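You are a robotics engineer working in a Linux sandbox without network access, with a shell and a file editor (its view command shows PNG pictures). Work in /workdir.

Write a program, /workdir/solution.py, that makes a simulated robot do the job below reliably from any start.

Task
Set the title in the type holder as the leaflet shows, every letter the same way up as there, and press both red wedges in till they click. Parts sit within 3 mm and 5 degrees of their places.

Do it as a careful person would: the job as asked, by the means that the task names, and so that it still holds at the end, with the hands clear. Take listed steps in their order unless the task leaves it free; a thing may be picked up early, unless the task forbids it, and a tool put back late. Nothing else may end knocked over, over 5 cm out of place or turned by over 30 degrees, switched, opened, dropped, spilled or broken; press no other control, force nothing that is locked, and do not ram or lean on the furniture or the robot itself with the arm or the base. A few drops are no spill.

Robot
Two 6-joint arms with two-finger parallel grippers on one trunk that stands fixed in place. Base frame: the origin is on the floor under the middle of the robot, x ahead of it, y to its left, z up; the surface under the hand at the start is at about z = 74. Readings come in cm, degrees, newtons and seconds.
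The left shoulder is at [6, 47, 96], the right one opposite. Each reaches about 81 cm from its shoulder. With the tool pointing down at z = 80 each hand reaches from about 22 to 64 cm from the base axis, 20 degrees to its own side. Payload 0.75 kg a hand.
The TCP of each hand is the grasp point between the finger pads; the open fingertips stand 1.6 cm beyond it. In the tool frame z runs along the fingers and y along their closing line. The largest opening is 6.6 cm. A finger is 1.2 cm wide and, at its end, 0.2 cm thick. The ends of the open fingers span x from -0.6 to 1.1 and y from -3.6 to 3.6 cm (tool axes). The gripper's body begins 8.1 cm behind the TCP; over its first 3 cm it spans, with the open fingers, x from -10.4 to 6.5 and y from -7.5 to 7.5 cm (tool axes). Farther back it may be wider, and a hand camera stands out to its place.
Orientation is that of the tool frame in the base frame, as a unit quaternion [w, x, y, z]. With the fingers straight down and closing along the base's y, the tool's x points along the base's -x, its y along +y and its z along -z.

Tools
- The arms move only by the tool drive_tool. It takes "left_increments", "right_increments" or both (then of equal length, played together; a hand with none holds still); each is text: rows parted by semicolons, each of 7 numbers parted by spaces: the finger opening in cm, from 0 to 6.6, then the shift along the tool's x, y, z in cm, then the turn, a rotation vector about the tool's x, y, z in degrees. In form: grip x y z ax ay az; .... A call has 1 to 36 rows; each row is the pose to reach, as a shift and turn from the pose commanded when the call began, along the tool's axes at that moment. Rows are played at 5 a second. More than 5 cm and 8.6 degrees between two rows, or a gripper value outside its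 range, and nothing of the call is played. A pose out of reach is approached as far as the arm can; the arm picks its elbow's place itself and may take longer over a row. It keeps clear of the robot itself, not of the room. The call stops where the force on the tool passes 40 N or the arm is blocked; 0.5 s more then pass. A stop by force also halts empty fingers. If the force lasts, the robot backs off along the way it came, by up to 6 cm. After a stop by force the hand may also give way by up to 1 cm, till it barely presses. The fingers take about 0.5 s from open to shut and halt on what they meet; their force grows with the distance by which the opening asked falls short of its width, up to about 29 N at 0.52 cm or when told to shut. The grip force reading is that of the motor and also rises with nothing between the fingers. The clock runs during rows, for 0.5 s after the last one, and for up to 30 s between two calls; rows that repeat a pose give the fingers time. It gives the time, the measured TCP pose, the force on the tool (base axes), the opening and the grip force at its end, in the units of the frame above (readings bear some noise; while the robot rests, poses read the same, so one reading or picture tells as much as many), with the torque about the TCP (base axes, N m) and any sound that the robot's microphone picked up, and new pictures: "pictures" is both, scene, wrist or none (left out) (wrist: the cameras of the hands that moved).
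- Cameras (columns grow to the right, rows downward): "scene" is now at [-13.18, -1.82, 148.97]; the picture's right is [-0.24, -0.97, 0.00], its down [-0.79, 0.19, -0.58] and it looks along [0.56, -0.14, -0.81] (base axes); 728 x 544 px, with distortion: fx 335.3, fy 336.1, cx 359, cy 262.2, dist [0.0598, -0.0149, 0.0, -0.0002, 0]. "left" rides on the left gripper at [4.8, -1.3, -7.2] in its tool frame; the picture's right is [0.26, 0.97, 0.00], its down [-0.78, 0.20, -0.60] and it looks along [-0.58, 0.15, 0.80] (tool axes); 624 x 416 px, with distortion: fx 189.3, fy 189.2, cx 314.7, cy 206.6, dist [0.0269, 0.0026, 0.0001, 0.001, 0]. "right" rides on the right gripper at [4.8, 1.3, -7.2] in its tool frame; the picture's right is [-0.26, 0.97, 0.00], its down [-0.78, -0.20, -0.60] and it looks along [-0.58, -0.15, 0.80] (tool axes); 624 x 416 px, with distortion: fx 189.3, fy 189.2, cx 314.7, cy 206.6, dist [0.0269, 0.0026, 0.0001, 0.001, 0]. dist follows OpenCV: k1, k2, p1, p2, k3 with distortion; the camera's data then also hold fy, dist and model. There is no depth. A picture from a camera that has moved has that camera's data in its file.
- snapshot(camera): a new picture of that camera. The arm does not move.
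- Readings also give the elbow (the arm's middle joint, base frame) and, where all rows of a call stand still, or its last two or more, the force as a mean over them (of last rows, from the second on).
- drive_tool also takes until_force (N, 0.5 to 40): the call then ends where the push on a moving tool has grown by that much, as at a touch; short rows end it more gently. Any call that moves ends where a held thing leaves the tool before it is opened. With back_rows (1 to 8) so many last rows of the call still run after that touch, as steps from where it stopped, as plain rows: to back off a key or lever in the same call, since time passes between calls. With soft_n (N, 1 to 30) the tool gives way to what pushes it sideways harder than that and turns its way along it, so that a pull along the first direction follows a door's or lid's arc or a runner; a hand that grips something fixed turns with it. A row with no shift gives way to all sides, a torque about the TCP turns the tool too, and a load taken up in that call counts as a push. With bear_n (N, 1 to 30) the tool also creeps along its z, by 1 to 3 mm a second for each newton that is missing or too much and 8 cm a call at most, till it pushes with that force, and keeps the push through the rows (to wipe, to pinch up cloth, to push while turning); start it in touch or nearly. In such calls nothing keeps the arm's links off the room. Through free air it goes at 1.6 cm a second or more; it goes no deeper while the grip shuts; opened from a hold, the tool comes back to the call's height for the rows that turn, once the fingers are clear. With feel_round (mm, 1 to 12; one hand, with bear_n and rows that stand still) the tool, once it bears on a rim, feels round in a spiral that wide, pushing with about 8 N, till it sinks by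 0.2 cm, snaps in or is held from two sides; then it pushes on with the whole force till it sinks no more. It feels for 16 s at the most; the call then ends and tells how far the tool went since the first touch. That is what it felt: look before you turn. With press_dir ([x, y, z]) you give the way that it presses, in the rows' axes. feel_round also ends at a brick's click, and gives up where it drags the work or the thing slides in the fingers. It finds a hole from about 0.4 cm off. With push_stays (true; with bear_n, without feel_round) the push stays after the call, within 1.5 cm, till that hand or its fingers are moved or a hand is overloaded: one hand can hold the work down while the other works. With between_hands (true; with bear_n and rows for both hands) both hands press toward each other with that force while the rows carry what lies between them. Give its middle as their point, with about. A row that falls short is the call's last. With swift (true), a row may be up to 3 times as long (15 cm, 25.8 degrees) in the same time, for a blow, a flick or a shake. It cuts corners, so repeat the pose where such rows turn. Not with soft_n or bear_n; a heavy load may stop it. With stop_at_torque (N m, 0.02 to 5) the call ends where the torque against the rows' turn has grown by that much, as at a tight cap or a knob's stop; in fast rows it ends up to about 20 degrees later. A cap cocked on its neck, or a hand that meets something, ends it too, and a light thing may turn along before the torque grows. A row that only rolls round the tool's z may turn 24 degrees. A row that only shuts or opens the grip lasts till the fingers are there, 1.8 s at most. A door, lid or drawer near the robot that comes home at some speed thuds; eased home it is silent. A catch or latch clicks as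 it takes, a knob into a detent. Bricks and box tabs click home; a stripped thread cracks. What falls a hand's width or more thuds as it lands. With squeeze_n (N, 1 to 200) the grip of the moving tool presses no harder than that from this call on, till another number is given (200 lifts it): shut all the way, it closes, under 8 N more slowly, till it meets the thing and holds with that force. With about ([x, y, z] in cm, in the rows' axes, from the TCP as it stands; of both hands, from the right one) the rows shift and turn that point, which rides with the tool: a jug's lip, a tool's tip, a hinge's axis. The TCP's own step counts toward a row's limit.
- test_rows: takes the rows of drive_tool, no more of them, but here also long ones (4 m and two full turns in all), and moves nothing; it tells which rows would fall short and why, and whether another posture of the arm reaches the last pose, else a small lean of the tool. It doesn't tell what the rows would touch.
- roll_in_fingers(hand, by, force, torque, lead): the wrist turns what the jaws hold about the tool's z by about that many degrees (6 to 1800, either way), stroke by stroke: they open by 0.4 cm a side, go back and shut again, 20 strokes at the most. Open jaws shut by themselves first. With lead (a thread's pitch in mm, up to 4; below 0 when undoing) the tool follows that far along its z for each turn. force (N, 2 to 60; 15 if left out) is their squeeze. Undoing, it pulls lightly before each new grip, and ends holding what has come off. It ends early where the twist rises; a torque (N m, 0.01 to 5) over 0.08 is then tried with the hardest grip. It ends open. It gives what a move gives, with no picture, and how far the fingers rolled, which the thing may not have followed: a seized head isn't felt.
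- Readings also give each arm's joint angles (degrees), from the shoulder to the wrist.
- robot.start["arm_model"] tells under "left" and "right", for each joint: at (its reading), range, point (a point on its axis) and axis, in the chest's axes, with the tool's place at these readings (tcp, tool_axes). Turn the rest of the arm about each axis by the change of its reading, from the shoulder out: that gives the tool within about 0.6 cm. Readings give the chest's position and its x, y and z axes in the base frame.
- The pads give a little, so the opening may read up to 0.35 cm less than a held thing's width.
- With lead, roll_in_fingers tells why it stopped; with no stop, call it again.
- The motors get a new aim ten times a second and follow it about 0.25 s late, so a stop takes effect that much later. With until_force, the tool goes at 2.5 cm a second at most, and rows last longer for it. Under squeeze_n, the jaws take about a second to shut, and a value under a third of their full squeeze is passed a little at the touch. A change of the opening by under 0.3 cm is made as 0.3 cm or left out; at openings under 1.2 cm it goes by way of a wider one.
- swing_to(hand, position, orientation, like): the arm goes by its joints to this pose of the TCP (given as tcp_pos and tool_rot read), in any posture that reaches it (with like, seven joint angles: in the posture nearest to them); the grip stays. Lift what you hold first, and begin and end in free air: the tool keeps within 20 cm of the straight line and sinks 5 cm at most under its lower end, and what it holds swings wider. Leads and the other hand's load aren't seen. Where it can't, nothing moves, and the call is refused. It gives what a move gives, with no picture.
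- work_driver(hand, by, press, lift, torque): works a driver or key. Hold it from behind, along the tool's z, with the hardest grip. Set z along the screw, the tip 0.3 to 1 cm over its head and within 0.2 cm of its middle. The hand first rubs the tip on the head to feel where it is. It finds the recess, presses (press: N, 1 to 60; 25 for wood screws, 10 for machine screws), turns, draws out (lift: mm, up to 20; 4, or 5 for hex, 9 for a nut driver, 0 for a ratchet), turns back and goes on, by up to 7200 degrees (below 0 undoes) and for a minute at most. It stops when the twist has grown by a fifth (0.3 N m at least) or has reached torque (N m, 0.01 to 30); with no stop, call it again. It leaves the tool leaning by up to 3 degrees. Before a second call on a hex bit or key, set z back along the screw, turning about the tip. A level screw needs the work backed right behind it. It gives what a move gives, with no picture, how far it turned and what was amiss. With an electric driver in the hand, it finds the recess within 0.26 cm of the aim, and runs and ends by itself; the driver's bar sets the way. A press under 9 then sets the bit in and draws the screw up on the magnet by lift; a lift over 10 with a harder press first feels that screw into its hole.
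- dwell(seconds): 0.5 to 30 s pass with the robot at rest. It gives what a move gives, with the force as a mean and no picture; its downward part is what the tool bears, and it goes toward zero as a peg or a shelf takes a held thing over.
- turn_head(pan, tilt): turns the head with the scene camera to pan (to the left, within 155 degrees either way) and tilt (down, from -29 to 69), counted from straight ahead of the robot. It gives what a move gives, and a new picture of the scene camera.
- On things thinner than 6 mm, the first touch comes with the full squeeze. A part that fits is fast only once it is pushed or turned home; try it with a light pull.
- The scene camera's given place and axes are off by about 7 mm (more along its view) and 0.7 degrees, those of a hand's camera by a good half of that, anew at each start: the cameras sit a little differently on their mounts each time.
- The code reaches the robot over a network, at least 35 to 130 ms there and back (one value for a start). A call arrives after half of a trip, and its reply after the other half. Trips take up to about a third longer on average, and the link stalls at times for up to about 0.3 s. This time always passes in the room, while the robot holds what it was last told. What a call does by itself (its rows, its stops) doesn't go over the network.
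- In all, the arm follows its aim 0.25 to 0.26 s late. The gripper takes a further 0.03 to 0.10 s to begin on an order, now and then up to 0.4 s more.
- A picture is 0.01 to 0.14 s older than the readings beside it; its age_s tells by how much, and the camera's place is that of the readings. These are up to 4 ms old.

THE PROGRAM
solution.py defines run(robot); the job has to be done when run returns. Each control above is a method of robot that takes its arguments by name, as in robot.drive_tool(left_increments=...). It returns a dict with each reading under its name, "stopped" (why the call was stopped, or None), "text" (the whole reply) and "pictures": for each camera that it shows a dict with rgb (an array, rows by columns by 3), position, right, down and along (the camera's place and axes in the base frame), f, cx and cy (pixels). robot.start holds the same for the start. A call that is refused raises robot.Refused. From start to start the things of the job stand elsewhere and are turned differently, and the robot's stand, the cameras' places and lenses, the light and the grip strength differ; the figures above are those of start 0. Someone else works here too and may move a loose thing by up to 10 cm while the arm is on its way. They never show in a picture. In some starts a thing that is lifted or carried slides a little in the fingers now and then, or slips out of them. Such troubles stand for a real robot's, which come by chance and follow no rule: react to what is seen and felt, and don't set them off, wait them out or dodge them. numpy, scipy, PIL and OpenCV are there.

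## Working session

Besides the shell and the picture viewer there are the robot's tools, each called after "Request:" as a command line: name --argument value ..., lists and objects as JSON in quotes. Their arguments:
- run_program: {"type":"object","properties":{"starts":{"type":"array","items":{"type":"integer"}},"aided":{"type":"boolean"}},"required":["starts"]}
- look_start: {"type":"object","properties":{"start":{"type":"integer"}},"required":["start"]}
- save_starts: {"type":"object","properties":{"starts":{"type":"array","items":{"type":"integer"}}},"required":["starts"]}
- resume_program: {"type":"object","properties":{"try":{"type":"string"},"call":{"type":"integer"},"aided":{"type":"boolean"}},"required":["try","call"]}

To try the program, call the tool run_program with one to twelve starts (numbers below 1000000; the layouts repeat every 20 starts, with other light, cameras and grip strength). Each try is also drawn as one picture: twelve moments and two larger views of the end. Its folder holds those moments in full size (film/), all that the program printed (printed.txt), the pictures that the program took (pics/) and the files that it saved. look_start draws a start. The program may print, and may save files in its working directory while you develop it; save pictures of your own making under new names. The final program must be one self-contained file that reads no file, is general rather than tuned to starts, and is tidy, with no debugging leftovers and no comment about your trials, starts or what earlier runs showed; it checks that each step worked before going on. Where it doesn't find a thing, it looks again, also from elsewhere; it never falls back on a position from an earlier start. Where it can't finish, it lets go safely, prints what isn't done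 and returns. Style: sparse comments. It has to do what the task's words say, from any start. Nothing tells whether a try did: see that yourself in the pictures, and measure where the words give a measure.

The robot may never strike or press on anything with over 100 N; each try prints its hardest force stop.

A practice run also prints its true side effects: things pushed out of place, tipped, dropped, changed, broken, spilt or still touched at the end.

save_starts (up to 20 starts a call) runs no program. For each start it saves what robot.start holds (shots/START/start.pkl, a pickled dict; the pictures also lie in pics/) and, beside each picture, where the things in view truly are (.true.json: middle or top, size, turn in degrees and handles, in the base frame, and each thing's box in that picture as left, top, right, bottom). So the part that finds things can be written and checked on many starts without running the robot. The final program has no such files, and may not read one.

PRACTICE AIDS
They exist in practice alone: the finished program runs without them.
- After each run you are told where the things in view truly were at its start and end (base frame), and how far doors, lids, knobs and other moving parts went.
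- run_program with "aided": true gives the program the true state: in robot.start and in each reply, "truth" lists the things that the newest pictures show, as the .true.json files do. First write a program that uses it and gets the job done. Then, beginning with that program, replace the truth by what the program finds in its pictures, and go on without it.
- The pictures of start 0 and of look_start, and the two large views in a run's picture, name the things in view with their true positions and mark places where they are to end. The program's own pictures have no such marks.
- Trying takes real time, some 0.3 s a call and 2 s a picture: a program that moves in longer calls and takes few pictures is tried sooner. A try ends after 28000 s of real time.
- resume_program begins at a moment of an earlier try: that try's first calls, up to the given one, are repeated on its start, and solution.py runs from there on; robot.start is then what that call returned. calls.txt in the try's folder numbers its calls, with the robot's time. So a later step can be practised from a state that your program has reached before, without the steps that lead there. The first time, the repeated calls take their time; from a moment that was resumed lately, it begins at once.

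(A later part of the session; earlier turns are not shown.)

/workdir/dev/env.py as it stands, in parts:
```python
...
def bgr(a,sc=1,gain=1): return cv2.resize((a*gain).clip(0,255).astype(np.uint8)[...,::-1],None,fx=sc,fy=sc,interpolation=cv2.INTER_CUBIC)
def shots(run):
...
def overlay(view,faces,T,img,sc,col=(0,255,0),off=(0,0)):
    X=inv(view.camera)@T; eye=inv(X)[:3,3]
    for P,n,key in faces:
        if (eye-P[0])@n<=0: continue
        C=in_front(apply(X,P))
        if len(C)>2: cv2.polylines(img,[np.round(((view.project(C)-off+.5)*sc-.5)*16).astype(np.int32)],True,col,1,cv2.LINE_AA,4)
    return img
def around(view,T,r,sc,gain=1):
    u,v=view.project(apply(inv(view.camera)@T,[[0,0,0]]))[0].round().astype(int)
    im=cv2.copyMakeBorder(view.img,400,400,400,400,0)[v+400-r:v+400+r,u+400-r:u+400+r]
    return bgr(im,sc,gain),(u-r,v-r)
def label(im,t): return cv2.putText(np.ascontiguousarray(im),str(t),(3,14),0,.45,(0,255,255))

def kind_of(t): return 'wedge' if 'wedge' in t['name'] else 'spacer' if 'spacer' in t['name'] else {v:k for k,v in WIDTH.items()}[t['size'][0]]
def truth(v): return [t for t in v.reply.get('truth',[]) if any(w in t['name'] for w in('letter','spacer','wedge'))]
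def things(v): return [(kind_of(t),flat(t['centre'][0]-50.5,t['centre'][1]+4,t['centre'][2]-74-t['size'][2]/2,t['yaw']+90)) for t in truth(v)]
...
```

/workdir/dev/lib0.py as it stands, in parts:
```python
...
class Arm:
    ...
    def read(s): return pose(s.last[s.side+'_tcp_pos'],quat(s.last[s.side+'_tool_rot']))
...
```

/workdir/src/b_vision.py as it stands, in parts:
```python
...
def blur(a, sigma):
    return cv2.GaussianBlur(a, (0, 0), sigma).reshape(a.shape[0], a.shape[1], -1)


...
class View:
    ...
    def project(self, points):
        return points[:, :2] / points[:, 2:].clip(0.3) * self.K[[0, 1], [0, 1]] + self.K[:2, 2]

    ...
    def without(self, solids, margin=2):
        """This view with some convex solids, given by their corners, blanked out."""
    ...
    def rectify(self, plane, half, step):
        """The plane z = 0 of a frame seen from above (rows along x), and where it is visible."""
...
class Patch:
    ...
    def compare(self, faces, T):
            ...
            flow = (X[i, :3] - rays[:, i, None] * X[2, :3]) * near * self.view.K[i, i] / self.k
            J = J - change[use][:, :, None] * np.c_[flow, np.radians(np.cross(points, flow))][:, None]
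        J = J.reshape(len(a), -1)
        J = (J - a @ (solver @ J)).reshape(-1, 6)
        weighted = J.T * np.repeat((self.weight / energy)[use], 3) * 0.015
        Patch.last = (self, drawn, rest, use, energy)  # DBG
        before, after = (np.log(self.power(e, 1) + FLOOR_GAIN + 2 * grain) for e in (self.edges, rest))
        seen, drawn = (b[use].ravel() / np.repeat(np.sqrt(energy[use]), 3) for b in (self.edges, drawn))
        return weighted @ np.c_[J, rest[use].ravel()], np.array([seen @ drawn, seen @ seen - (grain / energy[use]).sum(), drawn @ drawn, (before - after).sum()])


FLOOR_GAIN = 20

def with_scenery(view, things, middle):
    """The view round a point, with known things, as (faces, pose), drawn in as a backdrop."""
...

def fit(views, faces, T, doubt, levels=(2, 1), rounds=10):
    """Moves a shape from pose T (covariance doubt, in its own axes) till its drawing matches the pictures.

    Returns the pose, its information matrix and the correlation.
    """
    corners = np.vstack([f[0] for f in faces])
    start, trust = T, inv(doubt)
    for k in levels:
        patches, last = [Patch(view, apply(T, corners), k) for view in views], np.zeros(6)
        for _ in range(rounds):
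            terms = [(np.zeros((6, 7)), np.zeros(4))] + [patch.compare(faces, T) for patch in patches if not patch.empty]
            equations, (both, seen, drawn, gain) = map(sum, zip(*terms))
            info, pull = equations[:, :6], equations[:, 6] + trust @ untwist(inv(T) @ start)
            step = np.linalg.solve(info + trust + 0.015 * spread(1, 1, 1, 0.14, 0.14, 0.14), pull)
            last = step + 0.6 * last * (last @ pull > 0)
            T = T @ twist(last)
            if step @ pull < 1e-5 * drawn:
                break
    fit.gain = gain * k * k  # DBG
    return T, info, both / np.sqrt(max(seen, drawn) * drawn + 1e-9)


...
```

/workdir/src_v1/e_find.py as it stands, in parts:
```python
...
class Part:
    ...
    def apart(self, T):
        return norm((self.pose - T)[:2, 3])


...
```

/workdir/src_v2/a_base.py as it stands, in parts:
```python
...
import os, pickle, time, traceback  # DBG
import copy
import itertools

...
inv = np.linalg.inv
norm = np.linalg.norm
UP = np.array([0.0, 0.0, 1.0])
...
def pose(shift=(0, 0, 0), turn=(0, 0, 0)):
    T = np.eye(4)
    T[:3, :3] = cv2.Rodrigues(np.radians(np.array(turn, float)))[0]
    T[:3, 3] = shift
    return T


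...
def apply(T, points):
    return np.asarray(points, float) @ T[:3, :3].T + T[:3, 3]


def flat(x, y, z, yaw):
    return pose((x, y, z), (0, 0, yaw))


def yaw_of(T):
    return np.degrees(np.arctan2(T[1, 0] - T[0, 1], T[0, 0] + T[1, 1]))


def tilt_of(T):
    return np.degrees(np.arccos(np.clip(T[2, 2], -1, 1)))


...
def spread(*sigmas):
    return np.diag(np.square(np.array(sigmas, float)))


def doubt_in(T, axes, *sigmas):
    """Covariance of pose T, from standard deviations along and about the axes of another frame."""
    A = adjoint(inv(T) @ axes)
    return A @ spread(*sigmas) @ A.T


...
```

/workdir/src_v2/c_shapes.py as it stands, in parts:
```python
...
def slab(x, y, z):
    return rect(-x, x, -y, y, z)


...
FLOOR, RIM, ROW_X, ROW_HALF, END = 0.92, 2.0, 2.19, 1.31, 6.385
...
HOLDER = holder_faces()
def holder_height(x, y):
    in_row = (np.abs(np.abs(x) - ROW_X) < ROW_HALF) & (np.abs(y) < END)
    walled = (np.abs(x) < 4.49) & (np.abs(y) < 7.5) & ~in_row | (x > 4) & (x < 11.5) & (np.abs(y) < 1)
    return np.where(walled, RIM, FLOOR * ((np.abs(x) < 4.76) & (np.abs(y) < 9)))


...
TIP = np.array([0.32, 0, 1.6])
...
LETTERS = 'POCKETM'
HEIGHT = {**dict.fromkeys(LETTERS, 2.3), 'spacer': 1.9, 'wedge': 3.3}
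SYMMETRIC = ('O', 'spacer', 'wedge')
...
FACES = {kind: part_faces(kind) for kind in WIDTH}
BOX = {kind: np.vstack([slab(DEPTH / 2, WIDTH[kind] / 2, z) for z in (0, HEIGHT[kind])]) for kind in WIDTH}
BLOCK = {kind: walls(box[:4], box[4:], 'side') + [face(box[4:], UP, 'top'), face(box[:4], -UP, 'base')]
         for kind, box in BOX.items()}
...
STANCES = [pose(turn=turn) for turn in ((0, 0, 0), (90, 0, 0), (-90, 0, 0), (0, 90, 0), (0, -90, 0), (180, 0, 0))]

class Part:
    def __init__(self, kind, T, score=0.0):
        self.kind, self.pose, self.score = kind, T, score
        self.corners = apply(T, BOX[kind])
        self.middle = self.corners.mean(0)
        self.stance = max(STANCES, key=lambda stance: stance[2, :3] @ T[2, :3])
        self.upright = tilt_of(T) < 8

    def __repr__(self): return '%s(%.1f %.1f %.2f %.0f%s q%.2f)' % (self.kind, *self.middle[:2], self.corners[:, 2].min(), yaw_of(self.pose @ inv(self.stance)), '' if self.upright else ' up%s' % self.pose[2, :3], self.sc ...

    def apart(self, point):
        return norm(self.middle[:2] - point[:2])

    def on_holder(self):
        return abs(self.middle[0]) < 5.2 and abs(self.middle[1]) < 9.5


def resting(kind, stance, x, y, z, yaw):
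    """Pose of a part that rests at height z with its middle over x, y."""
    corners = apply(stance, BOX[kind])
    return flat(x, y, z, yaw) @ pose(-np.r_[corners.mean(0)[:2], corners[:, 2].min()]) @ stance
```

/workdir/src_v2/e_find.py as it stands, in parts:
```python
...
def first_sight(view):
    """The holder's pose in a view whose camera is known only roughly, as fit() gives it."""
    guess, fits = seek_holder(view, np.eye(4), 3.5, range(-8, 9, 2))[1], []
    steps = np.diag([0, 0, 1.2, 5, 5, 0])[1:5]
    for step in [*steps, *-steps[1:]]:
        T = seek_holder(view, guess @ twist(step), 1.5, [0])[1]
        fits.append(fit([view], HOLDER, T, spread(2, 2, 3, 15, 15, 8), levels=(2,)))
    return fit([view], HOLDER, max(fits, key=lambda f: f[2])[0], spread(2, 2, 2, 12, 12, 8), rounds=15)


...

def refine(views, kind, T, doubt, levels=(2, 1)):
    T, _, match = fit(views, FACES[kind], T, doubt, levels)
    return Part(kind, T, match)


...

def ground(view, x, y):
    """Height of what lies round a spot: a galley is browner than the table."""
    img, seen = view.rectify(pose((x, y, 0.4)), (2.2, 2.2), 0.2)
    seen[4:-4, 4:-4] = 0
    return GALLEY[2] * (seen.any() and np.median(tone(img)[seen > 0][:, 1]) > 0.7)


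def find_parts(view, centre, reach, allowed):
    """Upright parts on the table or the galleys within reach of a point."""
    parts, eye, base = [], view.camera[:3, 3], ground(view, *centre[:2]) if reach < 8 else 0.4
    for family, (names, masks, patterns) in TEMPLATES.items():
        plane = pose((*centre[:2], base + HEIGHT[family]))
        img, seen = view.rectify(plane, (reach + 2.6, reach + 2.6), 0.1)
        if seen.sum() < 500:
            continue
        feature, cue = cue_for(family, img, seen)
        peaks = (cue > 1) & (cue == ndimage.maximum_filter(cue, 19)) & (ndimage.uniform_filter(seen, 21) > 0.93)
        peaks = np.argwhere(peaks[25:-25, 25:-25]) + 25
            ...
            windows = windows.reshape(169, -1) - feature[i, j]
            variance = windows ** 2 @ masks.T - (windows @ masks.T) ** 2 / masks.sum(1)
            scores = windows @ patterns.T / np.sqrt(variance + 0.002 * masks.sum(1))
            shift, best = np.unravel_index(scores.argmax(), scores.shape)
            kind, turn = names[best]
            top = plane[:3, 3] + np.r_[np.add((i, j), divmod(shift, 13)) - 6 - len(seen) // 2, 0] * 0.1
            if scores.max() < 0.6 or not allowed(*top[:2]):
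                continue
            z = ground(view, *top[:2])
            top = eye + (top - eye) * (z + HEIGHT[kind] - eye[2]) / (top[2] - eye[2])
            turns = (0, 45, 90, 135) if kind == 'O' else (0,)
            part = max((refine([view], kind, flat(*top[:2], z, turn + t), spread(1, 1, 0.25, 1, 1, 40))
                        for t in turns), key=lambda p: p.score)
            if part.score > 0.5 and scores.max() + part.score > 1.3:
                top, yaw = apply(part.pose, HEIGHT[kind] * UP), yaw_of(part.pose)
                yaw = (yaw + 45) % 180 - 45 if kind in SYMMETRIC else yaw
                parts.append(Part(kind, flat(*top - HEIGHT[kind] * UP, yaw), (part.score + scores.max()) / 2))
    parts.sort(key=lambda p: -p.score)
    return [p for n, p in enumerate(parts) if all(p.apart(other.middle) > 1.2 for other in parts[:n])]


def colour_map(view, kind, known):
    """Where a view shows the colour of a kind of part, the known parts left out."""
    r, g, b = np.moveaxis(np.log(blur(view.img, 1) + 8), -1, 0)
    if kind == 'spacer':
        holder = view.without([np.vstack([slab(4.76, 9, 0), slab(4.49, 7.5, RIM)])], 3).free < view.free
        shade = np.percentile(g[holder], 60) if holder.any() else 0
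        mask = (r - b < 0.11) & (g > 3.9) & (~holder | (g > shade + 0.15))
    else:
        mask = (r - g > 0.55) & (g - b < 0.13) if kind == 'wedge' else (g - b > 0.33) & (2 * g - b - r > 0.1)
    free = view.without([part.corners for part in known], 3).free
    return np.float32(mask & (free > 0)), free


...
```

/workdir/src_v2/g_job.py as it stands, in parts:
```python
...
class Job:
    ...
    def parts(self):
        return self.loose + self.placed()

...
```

```bash
cd /workdir && python3 - <<'E'
s=open('src/b_vision.py').read()
s=s.replace("""    fit.gain = gain * k * k  # DBG
    return T, info, both / np.sqrt(max(seen, drawn) * drawn + 1e-9)""","""    return Fit(T, info, both / np.sqrt(max(seen, drawn) * drawn + 1e-9), gain * k * k)""")
s=s.replace('''def fit(views, faces, T, doubt, levels=(2, 1), rounds=10):
    """Moves a shape from pose T (covariance doubt, in its own axes) till its drawing matches the pictures.

    Returns the pose, its information matrix and the correlation.
    """''','''# info: inverse covariance of the pose; match: correlation of the edges; gain: how much of the pictures is explained
Fit = collections.namedtuple('Fit', 'pose info match gain')


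def fit(views, faces, T, doubt, levels=(2, 1), rounds=10):
    """Moves a shape from pose T (covariance doubt, in its own axes) till its drawing matches the pictures."""''')
open('src/b_vision.py','w').write(s)
s=open('src/a_base.py').read()
s=s.replace("import copy\n","import collections\nimport copy\n")
open('src/a_base.py','w').write(s)

s=open('src/e_find.py').read()
s=s.replace("max(fits, key=lambda f: f[2])[0], spread","max(fits, key=lambda f: f.match).pose, spread")
a=s.index("def refine("); b=s.index("def ground(")
s=s[:a]+'''def refine(views, kind, starts, doubt):
    """The part that explains the pictures best, fitted from each of several poses."""
    best = max((fit(views, FACES[kind], T, doubt) for T in starts), key=lambda f: f.gain)
    refine.gain = best.gain  # DBG
    return Part(kind, best.pose, best.match)


def among(view, parts, middle):
    return with_scenery(view, [(HOLDER, np.eye(4))] + [(FACES[p.kind], p.pose) for p in parts if p.apart(middle) < 12], middle)


'''+s[b:]
s=s.replace("""            turns = (0, 45, 90, 135) if kind == 'O' else (0,)
            part = max((refine([view], kind, flat(*top[:2], z, turn + t), spread(1, 1, 0.25, 1, 1, 40))
                        for t in turns), key=lambda p: p.score)
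""","""            starts = [flat(*top[:2], z, yaw) for yaw in (range(0, 180, 20) if kind == 'O' else [turn])]
            part = refine([view], kind, starts, spread(1, 1, 0.25, 1, 1, 40))
""")
a=s.index("def colour_map(")
s=s[:a]+'''def coloured(view, kind):
    """Where a view shows the colour of a kind of part."""
    r, g, b = np.moveaxis(np.log(blur(view.img, 1) + 8), -1, 0)
    if kind == 'spacer':
        return (r - b < 0.11) & (g > 3.9)
    return (r - g > 0.55) & (g - b < 0.13) if kind == 'wedge' else (g - b > 0.33) & (2 * g - b - r > 0.1)


def stray_patches(view, kind, known):
    """Points where something of the kind's colour lies that is not a known part, the likeliest first."""
    holder = [np.vstack([slab(4.76, 9, 0), slab(4.49, 7.5, RIM)])] * (kind == 'spacer')
    marked = view.without([part.corners for part in known] + holder, 3)
    marked.img = np.float32(coloured(view, kind) * marked.free)
    plane = pose((*view.camera[:2, 3], 1.8))
    share = blur(marked.rectify(plane, (18, 18), 0.25)[0], 3)[..., 0]
    peaks = np.argwhere((share > 0.3) & (share == ndimage.maximum_filter(share, 11)))
    return [apply(plane, (*peak * 0.25 - 18, 0)) for peak in sorted(peaks, key=lambda p: -share[p[0], p[1]])]


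def depth_in(points, parts):
    """How deep points lie in the holder, the table or the parts."""
    depths = [holder_height(*points[:, :2].T) - points[:, 2]]
    for part in parts:
        local = apply(inv(part.pose), points)
        depths.append(np.minimum(local - BOX[part.kind].min(0), BOX[part.kind].max(0) - local).min(1))
    return np.max(depths, 0)


def odd_spots(views, kind, spot, known):
    """Places near a spot where the views agree on a colour that the scenery does not explain."""
    grid = np.mgrid[-4:4.1:0.25, -4:4.1:0.25, 0.6:4.4:0.25] + np.r_[spot[:2], 0][:, None, None, None]
    points, votes, count = grid.reshape(3, -1).T, 0, 1
    for view in views:
        change = blur((view.img - view.backdrop) / (view.backdrop.mean(2, keepdims=True) + 20), 1)
        odd = coloured(view, kind) & ((change.mean(2) if kind == 'spacer' else norm(change, axis=2) / 2) > 0.1)
        u, v = view.project(apply(inv(view.camera), points)).T
        odd, free = (ndimage.map_coordinates(blur(np.float32(a), 8)[..., 0], [v, u], order=0) for a in (odd * view.free, view.free))
        votes, count = votes + odd, count + free
    votes = (votes / count * (depth_in(points, known) < -0.4)).reshape(grid.shape[1:])
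    peaks = np.flatnonzero((votes > max(0.08, 0.6 * votes.max())) & (votes == ndimage.maximum_filter(votes, 7)))
    odd_spots.dbg = votes.max()  # DBG
    return points[sorted(peaks, key=lambda i: -votes.flat[i])[:3]]


CUBE_TURNS = [pose(turn=turn) for turn in Rotation.create_group('O').as_rotvec(degrees=True)]


def find_fallen(views, kind, spot, known):
    """The part near a spot, however it lies, from several views; None if nothing there looks like it."""
    views = [among(view, known, np.r_[spot[:2], 2]) for view in views]
    middles, centred = odd_spots(views, kind, spot, known), pose(-HEIGHT[kind] / 2 * UP)
    find_fallen.dbg = [middles, odd_spots.dbg]  # DBG
    if not len(middles):
        return None
    doubt = doubt_in(centred, np.eye(4), 2, 2, 2, 60, 60, 60)
    core = np.array(list(itertools.product(*np.linspace(BOX[kind].min(0) + 0.35, BOX[kind].max(0) - 0.35, 4).T)))

    def best(starts, faces, levels, rounds, keep):
        fits = [fit(views, faces, T, doubt, levels, rounds) for T in starts]
        fits.sort(key=lambda f: -f.gain * (1 - 2 * np.mean(depth_in(apply(f.pose, core), known) > 0)) * (f.gain > 0))
        find_fallen.dbg.append(np.array([(f.match, f.gain / 1000) for f in fits[:2]]).ravel())  # DBG
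        return [f.pose for f in fits[:keep]], fits[0].match

    turns = [flat(0, 0, 0, yaw) @ pose(turn=tilt) @ stance for stance in STANCES[:4:2] + STANCES[3:4]
             for tilt in ((0, 0, 0), (35, 0, 0), (0, 35, 0)) for yaw in range(0, 360 if any(tilt) else 180, 30)]
    poses = best([pose(middle) @ turn @ centred for middle in middles for turn in turns], BLOCK[kind], (3,), 4, 12)[0]
    poses = best(poses, BLOCK[kind], (2,), 10, 1)[0]
    poses = best([poses[0] @ inv(centred) @ turn @ centred for turn in CUBE_TURNS], FACES[kind], (2,), 5, 5)[0]
    (T,), match = best(poses, FACES[kind], (2, 1), 8, 1)
    if kind == 'spacer' and T[2, 2] < 0:
        T = T @ inv(centred) @ STANCES[5] @ centred
    return Part(kind, T, match)


'''
open('src/e_find.py','w').write(s)
E
cat > dev/fa0.py <<'E'
exec(open('dev/env.py').read())
H0=inv(flat(50.5,-4,74,0))
def cases(run):
    S=shots(run); out=[]
    for n,v in enumerate(S):
        if v.tag.startswith('lost'):
            V=list(itertools.takewhile(lambda w:w.tag.startswith('circle'),S[n+1:]))
            if not V: continue
            kind=v.tag.split()[1]; known=[Part(k,T) for k,T in V[0].known]
            th=[(apply(H0,t['centre']),t) for w in V for t in truth(w) if kind_of(t)==kind]
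            if not th: continue
            c,t=min(th,key=lambda a:norm(a[0][:2]-V[0].spot[:2]))
            # known: what the program knew, without the sought part; parts dropped before come from the truth if upright
            known=[p for p in known if p.apart(c)>1.3]
            out.append((kind,v,V,known,c,t))
        elif run.startswith('015') and v.tag=='circle' and S[n-1].tag.startswith('insert'):
            V=S[n:n+4]; kind=S[n-1].tag.split()[1]; tip=apply(S[n-1].tool,TIP)
            th=[(apply(H0,t['centre']),t) for t in truth(V[0])]; c,t=min(th,key=lambda a:norm(a[0][:2]-tip[:2])); V[0].spot=c+.5
            known=[p for p in (Part(k,T) for k,T in things(V[0])) if p.apart(c)>.5]
            out.append((kind,V[0],V,known,c,t))
    return out
E
cat > dev/fa2.py <<'E'
exec(open('dev/fa0.py').read())
ims=[]; good=n=0
for run in sys.argv[2:]:
  for kind,v,V,known,c,t in cases(run):
    t0=time.time(); p=find_fallen(V,kind,V[0].spot,known); d=find_fallen.dbg
    e=p.middle-c if p else c*0+9; dt=tilt_of(p.pose)-t['tilt'] if p else 99
    if kind=='spacer' and p: dt=min(dt,180-tilt_of(p.pose)-t['tilt'],key=abs)
    dy=((np.degrees(np.arctan2(p.pose[1,1],p.pose[0,1]))-180-t['yaw'])+90)%180-90 if p else 0
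    ok=norm(e)<.6 and abs(dt)<10; good+=ok; n+=1
    print(run[-2:],kind[:2],'OK ' if ok else 'BAD','t%d'%t['tilt'],c[:2].round(),'v',norm(d[0]-c,axis=1).round(1),'%.2f'%d[1],'e%.1f'%norm(e),'%.0f %.0f'%(dt,dy),d[-1],'%.0fs'%(time.time()-t0))
    if p and not ok:
        for w in V:
            im,off=around(w,pose(c),30,2.2,1.2); ims.append(label(overlay(w,FACES[kind],p.pose,np.ascontiguousarray(im),2.2,off=off),run[-2:]+kind))
print(good,n)
if ims: cv2.imwrite(sys.argv[1],grid(ims[:40],8))
E
export OMP_NUM_THREADS=1; (python3 dev/fa2.py v/a.png 013_start7 014_start4 015_start0 > /tmp/a.txt 2>&1 &  python3 dev/fa2.py v/b.png 014_start6 014_start13 015_start10 015_start11 > /tmp/b.txt 2>&1; wait); cat /tmp/a.txt /tmp/b.txt
```

```text
t7 P OK  t90 [-13.  -4.] v [0.1] 0.67 e0.3 1 1 [0.66 2.43 0.56 2.  ] 3s
t7 we OK  t93 [-23.   7.] v [0.4] 0.67 e0.4 1 -2 [0.7  3.3  0.7  3.28] 3s
t7 sp BAD t90 [-15.  -0.] v [] 0.01 e15.6 99 0 0.012851167 0s
t7 O OK  t90 [ -9. -22.] v [0.5] 0.67 e0.3 -0 1 [0.59 2.46 0.58 2.44] 3s
t7 K BAD t0 [-2. 18.] v [0.7] 0.28 e0.9 43 -8 [0.12 0.4  0.08 0.41] 3s
t7 sp OK  t90 [-2. -1.] v [0.7 3.  4.4] 0.65 e0.2 -0 79 [0.79 4.63 0.79 4.58] 5s
t7 we OK  t92 [-2.  1.] v [0.1] 0.73 e0.3 4 6 [0.65 4.03 0.64 4.01] 3s
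t7 E OK  t90 [-2. 24.] v [0.8] 0.54 e0.4 -3 2 [0.58 2.71 0.56 2.63] 3s
t7 M OK  t90 [ -9. -12.] v [0.7] 0.47 e0.3 -3 1 [0.61 4.11 0.5  3.63] 3s
t7 T BAD t125 [ 2. -4.] v [0.2] 0.68 e0.2 -70 3 [0.77 3.72 0.76 3.66] 3s
t7 M OK  t90 [ -5. -21.] v [0.6 4.2] 0.68 e0.3 0 1 [0.61 2.15 0.53 1.73] 4s
t4 P OK  t90 [-8. -1.] v [0.3] 0.70 e0.1 -1 -46 [0.61 2.01 0.58 1.83] 3s
t4 we BAD t94 [-15.  14.] v [3.] 0.19 e4.0 19 -2 [0.28 0.81 0.28 0.81] 4s
t4 sp BAD t0 [-15.  -1.] v [] 0.02 e15.6 99 0 0.024984544 0s
t4 O OK  t90 [-12. -21.] v [0.8] 0.69 e0.3 -1 1 [0.61 3.8  0.61 3.73] 4s
t4 K OK  t89 [2. 1.] v [0.3] 0.71 e0.1 -2 -3 [0.62 6.73 0.62 6.72] 3s
t4 sp OK  t54 [-2. -5.] v [0.2] 0.66 e0.1 -0 -0 [0.87 5.89 0.87 5.85] 3s
t4 we OK  t94 [-15.  15.] v [0.6] 0.45 e0.4 -1 -16 [0.29 1.97 0.29 1.92] 3s
t4 E OK  t90 [-6. 17.] v [0.6] 0.63 e0.3 -4 3 [0.47 2.2  0.52 2.07] 3s
t4 M BAD t0 [-10.  -5.] v [4.6 0.7] 0.72 e0.3 19 -89 [0.2  1.74 0.22 1.7 ] 5s
t4 T BAD t59 [ 2. -3.] v [0.9 3.5] 0.59 e3.9 29 17 [0.7  6.02 0.67 5.93] 5s
t4 M OK  t90 [-16. -11.] v [0.8] 0.68 e0.3 1 1 [0.56 3.85 0.52 3.06] 3s
t0 C OK  t0 [ 2. -2.] v [0.9] 0.34 e0.1 3 2 [0.67 6.51 0.37 3.19] 4s
t0 sp BAD t0 [-2.  4.] v [1.3 2.4] 0.32 e2.0 64 -20 [0.32 1.23 0.32 1.21] 6s
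16 24
t6 P OK  t90 [-13.  -3.] v [0.2] 0.66 e0.2 1 1 [0.62 2.99 0.59 2.82] 3s
t6 we OK  t119 [-6. 10.] v [0.4] 0.62 e0.3 1 3 [0.59 1.84 0.59 1.84] 3s
t6 sp BAD t0 [-18.  -2.] v [] 0.00 e15.6 99 0 0.0 0s
t6 O OK  t90 [  2. -23.] v [0.8] 0.69 e0.2 0 0 [0.46 2.94 0.46 2.93] 3s
t6 K BAD t137 [2. 4.] v [0.2] 0.68 e0.2 -95 1 [0.65 6.51 0.65 6.48] 3s
t6 sp OK  t90 [ -2. -11.] v [0.5 3.5] 0.27 e0.1 -0 -0 [0.47 2.78 0.52 2.73] 4s
t6 E OK  t90 [-11.  15.] v [0.3] 0.67 e0.3 -1 2 [0.46 1.86 0.46 1.71] 3s
t6 M OK  t0 [-11. -15.] v [0.8] 0.46 e0.3 1 1 [0.79 7.19 0.53 4.25] 3s
t6 T OK  t57 [ 2. -5.] v [0.9] 0.52 e0.1 -1 1 [0.85 8.   0.66 5.87] 3s
t6 M OK  t90 [  6. -24.] v [0.6 3. ] 0.72 e0.2 -1 -8 [0.45 2.06 0.42 1.92] 4s
13 P OK  t90 [-12.  -4.] v [0.4] 0.69 e0.2 -0 1 [0.63 2.64 0.58 2.28] 3s
13 we OK  t94 [-21.   3.] v [0.4] 0.53 e0.2 1 -1 [0.74 2.42 0.73 2.37] 3s
13 sp OK  t90 [-16.  -2.] v [0.9 1.1 2.3] 0.10 e0.2 -2 -15 [0.76 2.7  0.76 2.7 ] 6s
13 O OK  t90 [-10.  19.] v [1.] 0.69 e0.1 1 0 [0.82 5.08 0.82 5.02] 4s
13 K OK  t90 [2. 1.] v [0.2] 0.72 e0.2 2 5 [0.77 6.73 0.77 6.71] 3s
13 sp OK  t90 [-2. -5.] v [1.2] 0.54 e0.0 -1 1 [0.75 4.68 0.74 4.64] 3s
13 we OK  t53 [-3. -2.] v [0.3] 0.65 e0.1 -1 2 [0.75 5.55 0.75 5.51] 4s
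13 E OK  t90 [-12.  14.] v [0.5 4.6] 0.63 e0.2 -0 -0 [0.53 2.5  0.51 1.91] 5s
10 we OK  t0 [2. 6.] v [0.3] 0.43 e0.2 1 0 [0.64 5.26 0.64 5.24] 4s
10 sp BAD t0 [-2.  4.] v [1.3 2.8 4.9] 0.28 e1.4 77 37 [0.16 0.64 0.18 0.57] 7s
10 sp OK  t0 [-2.  4.] v [1.1 3.  4.6] 0.30 e0.2 9 1 [0.67 5.04 0.7  5.  ] 8s
10 we BAD t0 [-2.  6.] v [1.8] 0.25 e1.1 22 1 [0.48 2.29 0.47 2.26] 5s
11 we BAD t0 [2. 6.] v [1.] 0.45 e0.9 100 2 [0.45 4.09 0.46 4.08] 4s
18 23
```

View /workdir/v/a.png

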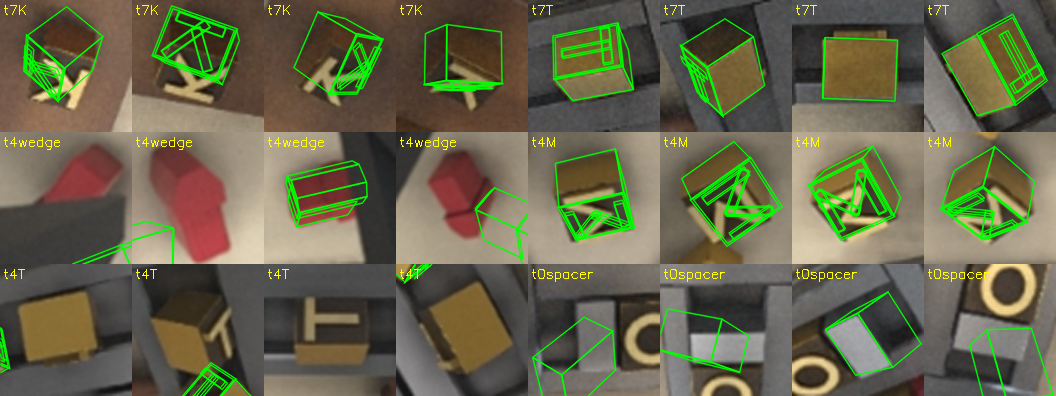

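```bash
cd /workdir && python3 - <<'E'
s=open('src/b_vision.py').read()
s=s.replace("drawn @ drawn, (before - after).sum()])","drawn @ drawn, (before - after).sum() - OCCAM * np.abs(a).sum()])")
s=s.replace("FLOOR_GAIN = 20","FLOOR_GAIN, OCCAM = 20, float(os.environ.get('OC', 1))")
open('src/b_vision.py','w').write(s)
s=open('src/e_find.py').read()
s=s.replace("""        odd = coloured(view, kind) & ((change.mean(2) if kind == 'spacer' else norm(change, axis=2) / 2) > 0.1)""","""        odd = coloured(view, kind) & ((change.mean(2) > 0.1) | (view.behind == 0) if kind == 'spacer' else norm(change, axis=2) > 0.2)""")
s=s.replace("""    poses = best([pose(middle) @ turn @ centred for middle in middles for turn in turns], BLOCK[kind], (3,), 4, 12)[0]
    poses = best(poses, BLOCK[kind], (2,), 10, 1)[0]
    poses = best([poses[0] @ inv(centred) @ turn @ centred for turn in CUBE_TURNS], FACES[kind], (2,), 5, 5)[0]
""","""    middles = [pose(middle - drop * UP) for middle in middles for drop in (0, 0.8)]
    poses = best([middle @ turn @ centred for middle in middles for turn in turns], BLOCK[kind], (3,), 4, 12)[0]
    block = best(poses, BLOCK[kind], (2,), 10, 1)[0][0] @ inv(centred)
    poses = [block @ turn for turn in CUBE_TURNS] + [middle @ flat(0, 0, 0, yaw) for middle in middles for yaw in range(0, 360, 30)]
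    poses = best([T @ centred for T in poses], FACES[kind], (2,), 6, 6)[0]
""")
open('src/e_find.py','w').write(s)
E
cat > dev/fb.sh <<'E'
export OMP_NUM_THREADS=1; (python3 dev/fa2.py v/a.png 013_start7 014_start4 015_start0 > /tmp/a.txt 2>&1 &  python3 dev/fa2.py v/b.png 014_start6 014_start13 015_start10 015_start11 > /tmp/b.txt 2>&1; wait); grep -hv ' OK ' /tmp/a.txt /tmp/b.txt; cat /tmp/a.txt /tmp/b.txt | grep ' OK ' | sed 's/.*\[ *\([-0-9.]*\) *\([-0-9.]*\) .*/\1:\2/' | sort | head -12 | tr '\n' ' '
E
bash dev/fb.sh
```

```text
t4 we BAD t94 [-15.  14.] v [3.] 0.19 e1.6 14 -6 [ 0.25 -0.49  0.25 -0.43] 7s
t4 sp BAD t0 [-15.  -1.] v [0.5] 0.53 e0.3 13 4 [0.5  0.29 0.44 0.28] 5s
t4 we BAD t94 [-15.  15.] v [0.6] 0.45 e0.7 -80 6 [0.47 1.16 0.43 1.08] 6s
t4 T BAD t59 [ 2. -3.] v [0.9 3.5] 0.59 e3.9 29 17 [0.7  4.97 0.67 4.84] 10s
20 24
t6 M BAD t90 [  6. -24.] v [0.6 3. ] 0.72 e0.2 88 21 [0.43 1.   0.44 0.98] 11s
22 23
0.46:0.83 0.46:1.65 0.47:1.16 0.47:2.04 0.53:1.49 0.56:2.11 0.57:1.7 0.59:0.38 0.59:1.3 0.59:2.81 0.61:0.97 0.61:1.07 
```

```bash
cd /workdir && cat > dev/ly.py <<'E'
exec(open('dev/env.py').read())
for run in ['013_start7','014_start4','014_start6','014_start13']:
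  for n,v in enumerate(shots(run)):
    if v.side=='scene' or not truth(v) or v.tag[:4] not in('pick','surv','lost') or v.reply[v.side+'_grip_force']>20 or v.camera[2,2]>-.75: continue
    c,r=(apply(v.tool,TIP),5) if v.tag[:4]=='pick' else (v.camera[:3,3],13)
    th=[(Part(k,T),t) for (k,T),t in zip(things(v),truth(v))]
    for p in find_parts(v,c,r,lambda x,y:abs(x)>5.2 or abs(y)>9.5):
        q,t=min(th,key=lambda t:t[0].apart(p.middle))
        if t['tilt']>5 or q.kind!=p.kind or q.apart(p.middle)>1.5: print(run[-2:],n,v.tag,p,q.kind,t['tilt'],'%.1f'%q.apart(p.middle))
E
export OMP_NUM_THREADS=1; python3 dev/ly.py
```

```text
t7 38 lost spacer spacer(-14.8 -0.3 -0.01 -45 q0.65) spacer 90 0.3
t4 30 lost wedge wedge(-19.7 9.0 0.01 -36 q0.67) wedge 94 0.3
t4 37 lost spacer wedge(-14.4 12.9 -0.02 119 q0.72) wedge 94 1.4
t6 66 lost E wedge(-6.8 10.1 0.80 52 q0.67) wedge 119 0.5
13 30 lost wedge wedge(-20.3 3.0 0.04 12 q0.70) wedge 94 1.0
13 37 lost spacer spacer(-15.8 -2.0 0.02 -22 q0.77) spacer 90 0.1
13 37 lost spacer wedge(-20.6 3.0 0.02 13 q0.66) wedge 94 0.7
```

```bash
cd /workdir && python3 - <<'E'
exec(open('dev/env.py').read())
S=shots('014_start13')
print([(i,v.tag[:4],len(v.reply.get('truth',[]))) for i,v in enumerate(S) if i>66])
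I=[i for i,v in enumerate(S) if v.side!='scene' and not truth(v) and i>20]
print(I, S[I[0]].reply['time_s'], S[I[0]].reply['text'][-300:], S[I[0]].camera[:3,3])
cv2.imwrite('v/a.png',grid([label(bgr(S[i].img,.4,1.2),'%s %s'%(i,S[i].tag)) for i in [I[0]-2,I[0]-1]+I[:2]],4))
E
tail -5 runs/014_start13/calls.txt | cut -c1-200
```

```text
[(67, 'circ', 16), (68, 'circ', 16), (69, 'circ', 16), (70, 'pick', 16), (71, 'pick', 16), (72, 'lost', 16), (73, 'circ', 16), (74, 'circ', 16), (75, 'circ', 16), (76, 'circ', 16), (77, 'pick', 16), (78, 'pick', 16), (79, 'lost', 0), (80, 'circ', 0), (81, 'circ', 0), (82, 'circ', 0), (83, 'circ', 0), (84, 'pick', 0), (85, 'pick', 0), (86, 'lost', 0), (87, 'circ', 0), (88, 'circ', 0), (89, 'circ', 0), (90, 'circ', 0), (91, 'pick', 0), (92, 'pick', 0), (93, 'lost', 0), (94, 'circ', 0), (95, 'circ', 0), (96, 'circ', 0), (97, 'circ', 0)]
[79, 80, 81, 82, 83, 84, 85, 86, 87, 88, 89, 90, 91, 92, 93, 94, 95, 96, 97] 620.2 force: 0.1
right_joint angles: [29.3, 31.8, 0.0, 88.3, 31.0, 50.3, 103.3]
right_elbow: [24.2, -36.8, 118.4]
right joints allow a turn about the tool's z of: [70.0, -280.0]
chest position: [-0.0, -0.02, 96.01]
chest axes: [[1.0, 0.0, 0.0], [0.0, 1.0, 0.0], [0.0, 0.0, 1.0]]
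head pan, tilt: [0.1, 50.0] [-2.89 -9.21 20.07]
210 757.6 s drive_tool
211 762.4 s drive_tool
212 768.2 s drive_tool
213 773.7 s drive_tool
214 779.4 s drive_tool
```

View /workdir/v/a.png

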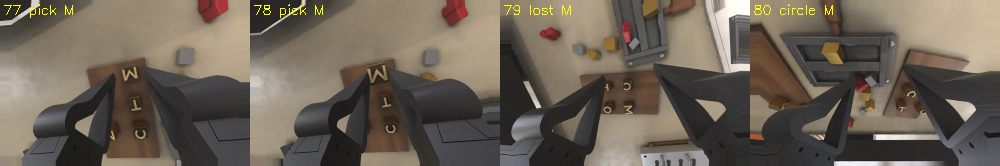

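```bash
cd /workdir && python3 - <<'E'
s=open('src/c_shapes.py').read()
s=s.replace('''class Part:
    def __init__(self, kind, T, score=0.0):
        self.kind, self.pose, self.score = kind, T, score
''','''class Part:
    """sure: it has been seen from above to be upright and of its kind."""

    def __init__(self, kind, T, score=0.0, sure=False):
        self.kind, self.pose, self.score, self.sure = kind, T, score, sure
''')
open('src/c_shapes.py','w').write(s)

s=open('src/e_find.py').read()
a=s.index("def refine("); b=s.index("def among(")
s=s[:a]+'''def refine(views, kind, starts, sigmas, axes=None):
    """The part that explains the pictures best, fitted from several poses.

    The sigmas hold along and about the given axes, or else level ones through the part's middle.
    """
    fits = [fit(views, FACES[kind], T, doubt_in(T, pose(Part(kind, T).middle) if axes is None else axes, *sigmas))
            for T in starts]
    best = max(fits, key=lambda f: f.gain)
    refine.gain = best.gain  # DBG
    return Part(kind, best.pose, best.match)


'''+s[b:]
a=s.index("            z = ground(view, *top[:2])"); b=s.index("    parts.sort(key")
s=s[:a]+'''            part = identify(view, kind, top, turn)
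            if part.upright and part.score > 0.5 and scores.max() + part.score > 1.3:
                top, yaw = apply(part.pose, HEIGHT[kind] * UP), yaw_of(part.pose)
                yaw = (yaw + 45) % 180 - 45 if kind in SYMMETRIC else yaw
                parts.append(Part(kind, flat(*top - HEIGHT[kind] * UP, yaw), (part.score + scores.max()) / 2, sure=True))
'''+s[b:]
s=s.replace('''def find_parts(view, centre, reach, allowed):
    """Upright parts on the table or the galleys within reach of a point."""
    parts, eye, base = [], view.camera[:3, 3], ground''','''def identify(view, kind, top, yaw):
    """Fits a part whose top shows at a point; tries the turns and stances that look alike from above."""
    eye, z, starts = view.camera[:3, 3], ground(view, *top[:2]), []
    ways = [(STANCES[0], turn) for turn in (range(0, 180, 20) if kind == 'O' else [0])]
    if kind not in LETTERS:
        ways += itertools.product(STANCES[1:4:2], range(0, 360, 90))
    for stance, turn in ways:
        height = z + np.ptp(apply(stance, BOX[kind])[:, 2])
        x, y, _ = eye + (top - eye) * (height - eye[2]) / (top[2] - eye[2])
        starts.append(resting(kind, stance, x, y, z, yaw + turn))
    return refine([view], kind, starts, (1, 1, 0.25, 1, 1, 40))


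def find_parts(view, centre, reach, allowed):
    """Upright parts on the table or the galleys within reach of a point."""
    parts, base = [], ground''')
open('src/e_find.py','w').write(s)
E
export OMP_NUM_THREADS=1; python3 dev/ly.py &  time python3 dev/det.py 2>&1 | tail -12; wait
```

```text
13 30 lost wedge wedge(-20.3 3.0 0.04 12 q0.70) wedge 94 1.0
MISS 009 12 survey wedge(0.4 -20.0 0.75 11 q0.00)
MISS start3 12 survey wedge(6.5 -18.9 0.75 17 q0.00)
Z start4 36 pick K spacer(0.2 16.6 0.11 102 q0.87) spacer(0.9 16.3 0.75 -78 q0.00)
MISS start5 41 survey K(-1.5 16.2 0.85 0 q0.00)
MISS start6 11 survey O(2.3 -21.8 0.85 108 q0.00)
MISS start6 12 survey M(7.5 -20.3 0.85 21 q0.00)
MISS start7 12 survey O(-9.1 -20.4 0.85 101 q0.00)
[384.   6.   0.   0.] [0.75 0.8  0.87] {'P': '-0.16±0.07', 'O': '-0.13±0.10', 'C': '-0.06±0.08', 'T': '-0.06±0.04', 'K': '-0.10±0.06', 'E': '-0.20±0.05', 'wedge': '0.04±0.06', 'spacer': '-0.06±0.22', 'M': '-0.16±0.16'}
real	0m57.149s
user	1m32.686s
sys	0m2.646s
```

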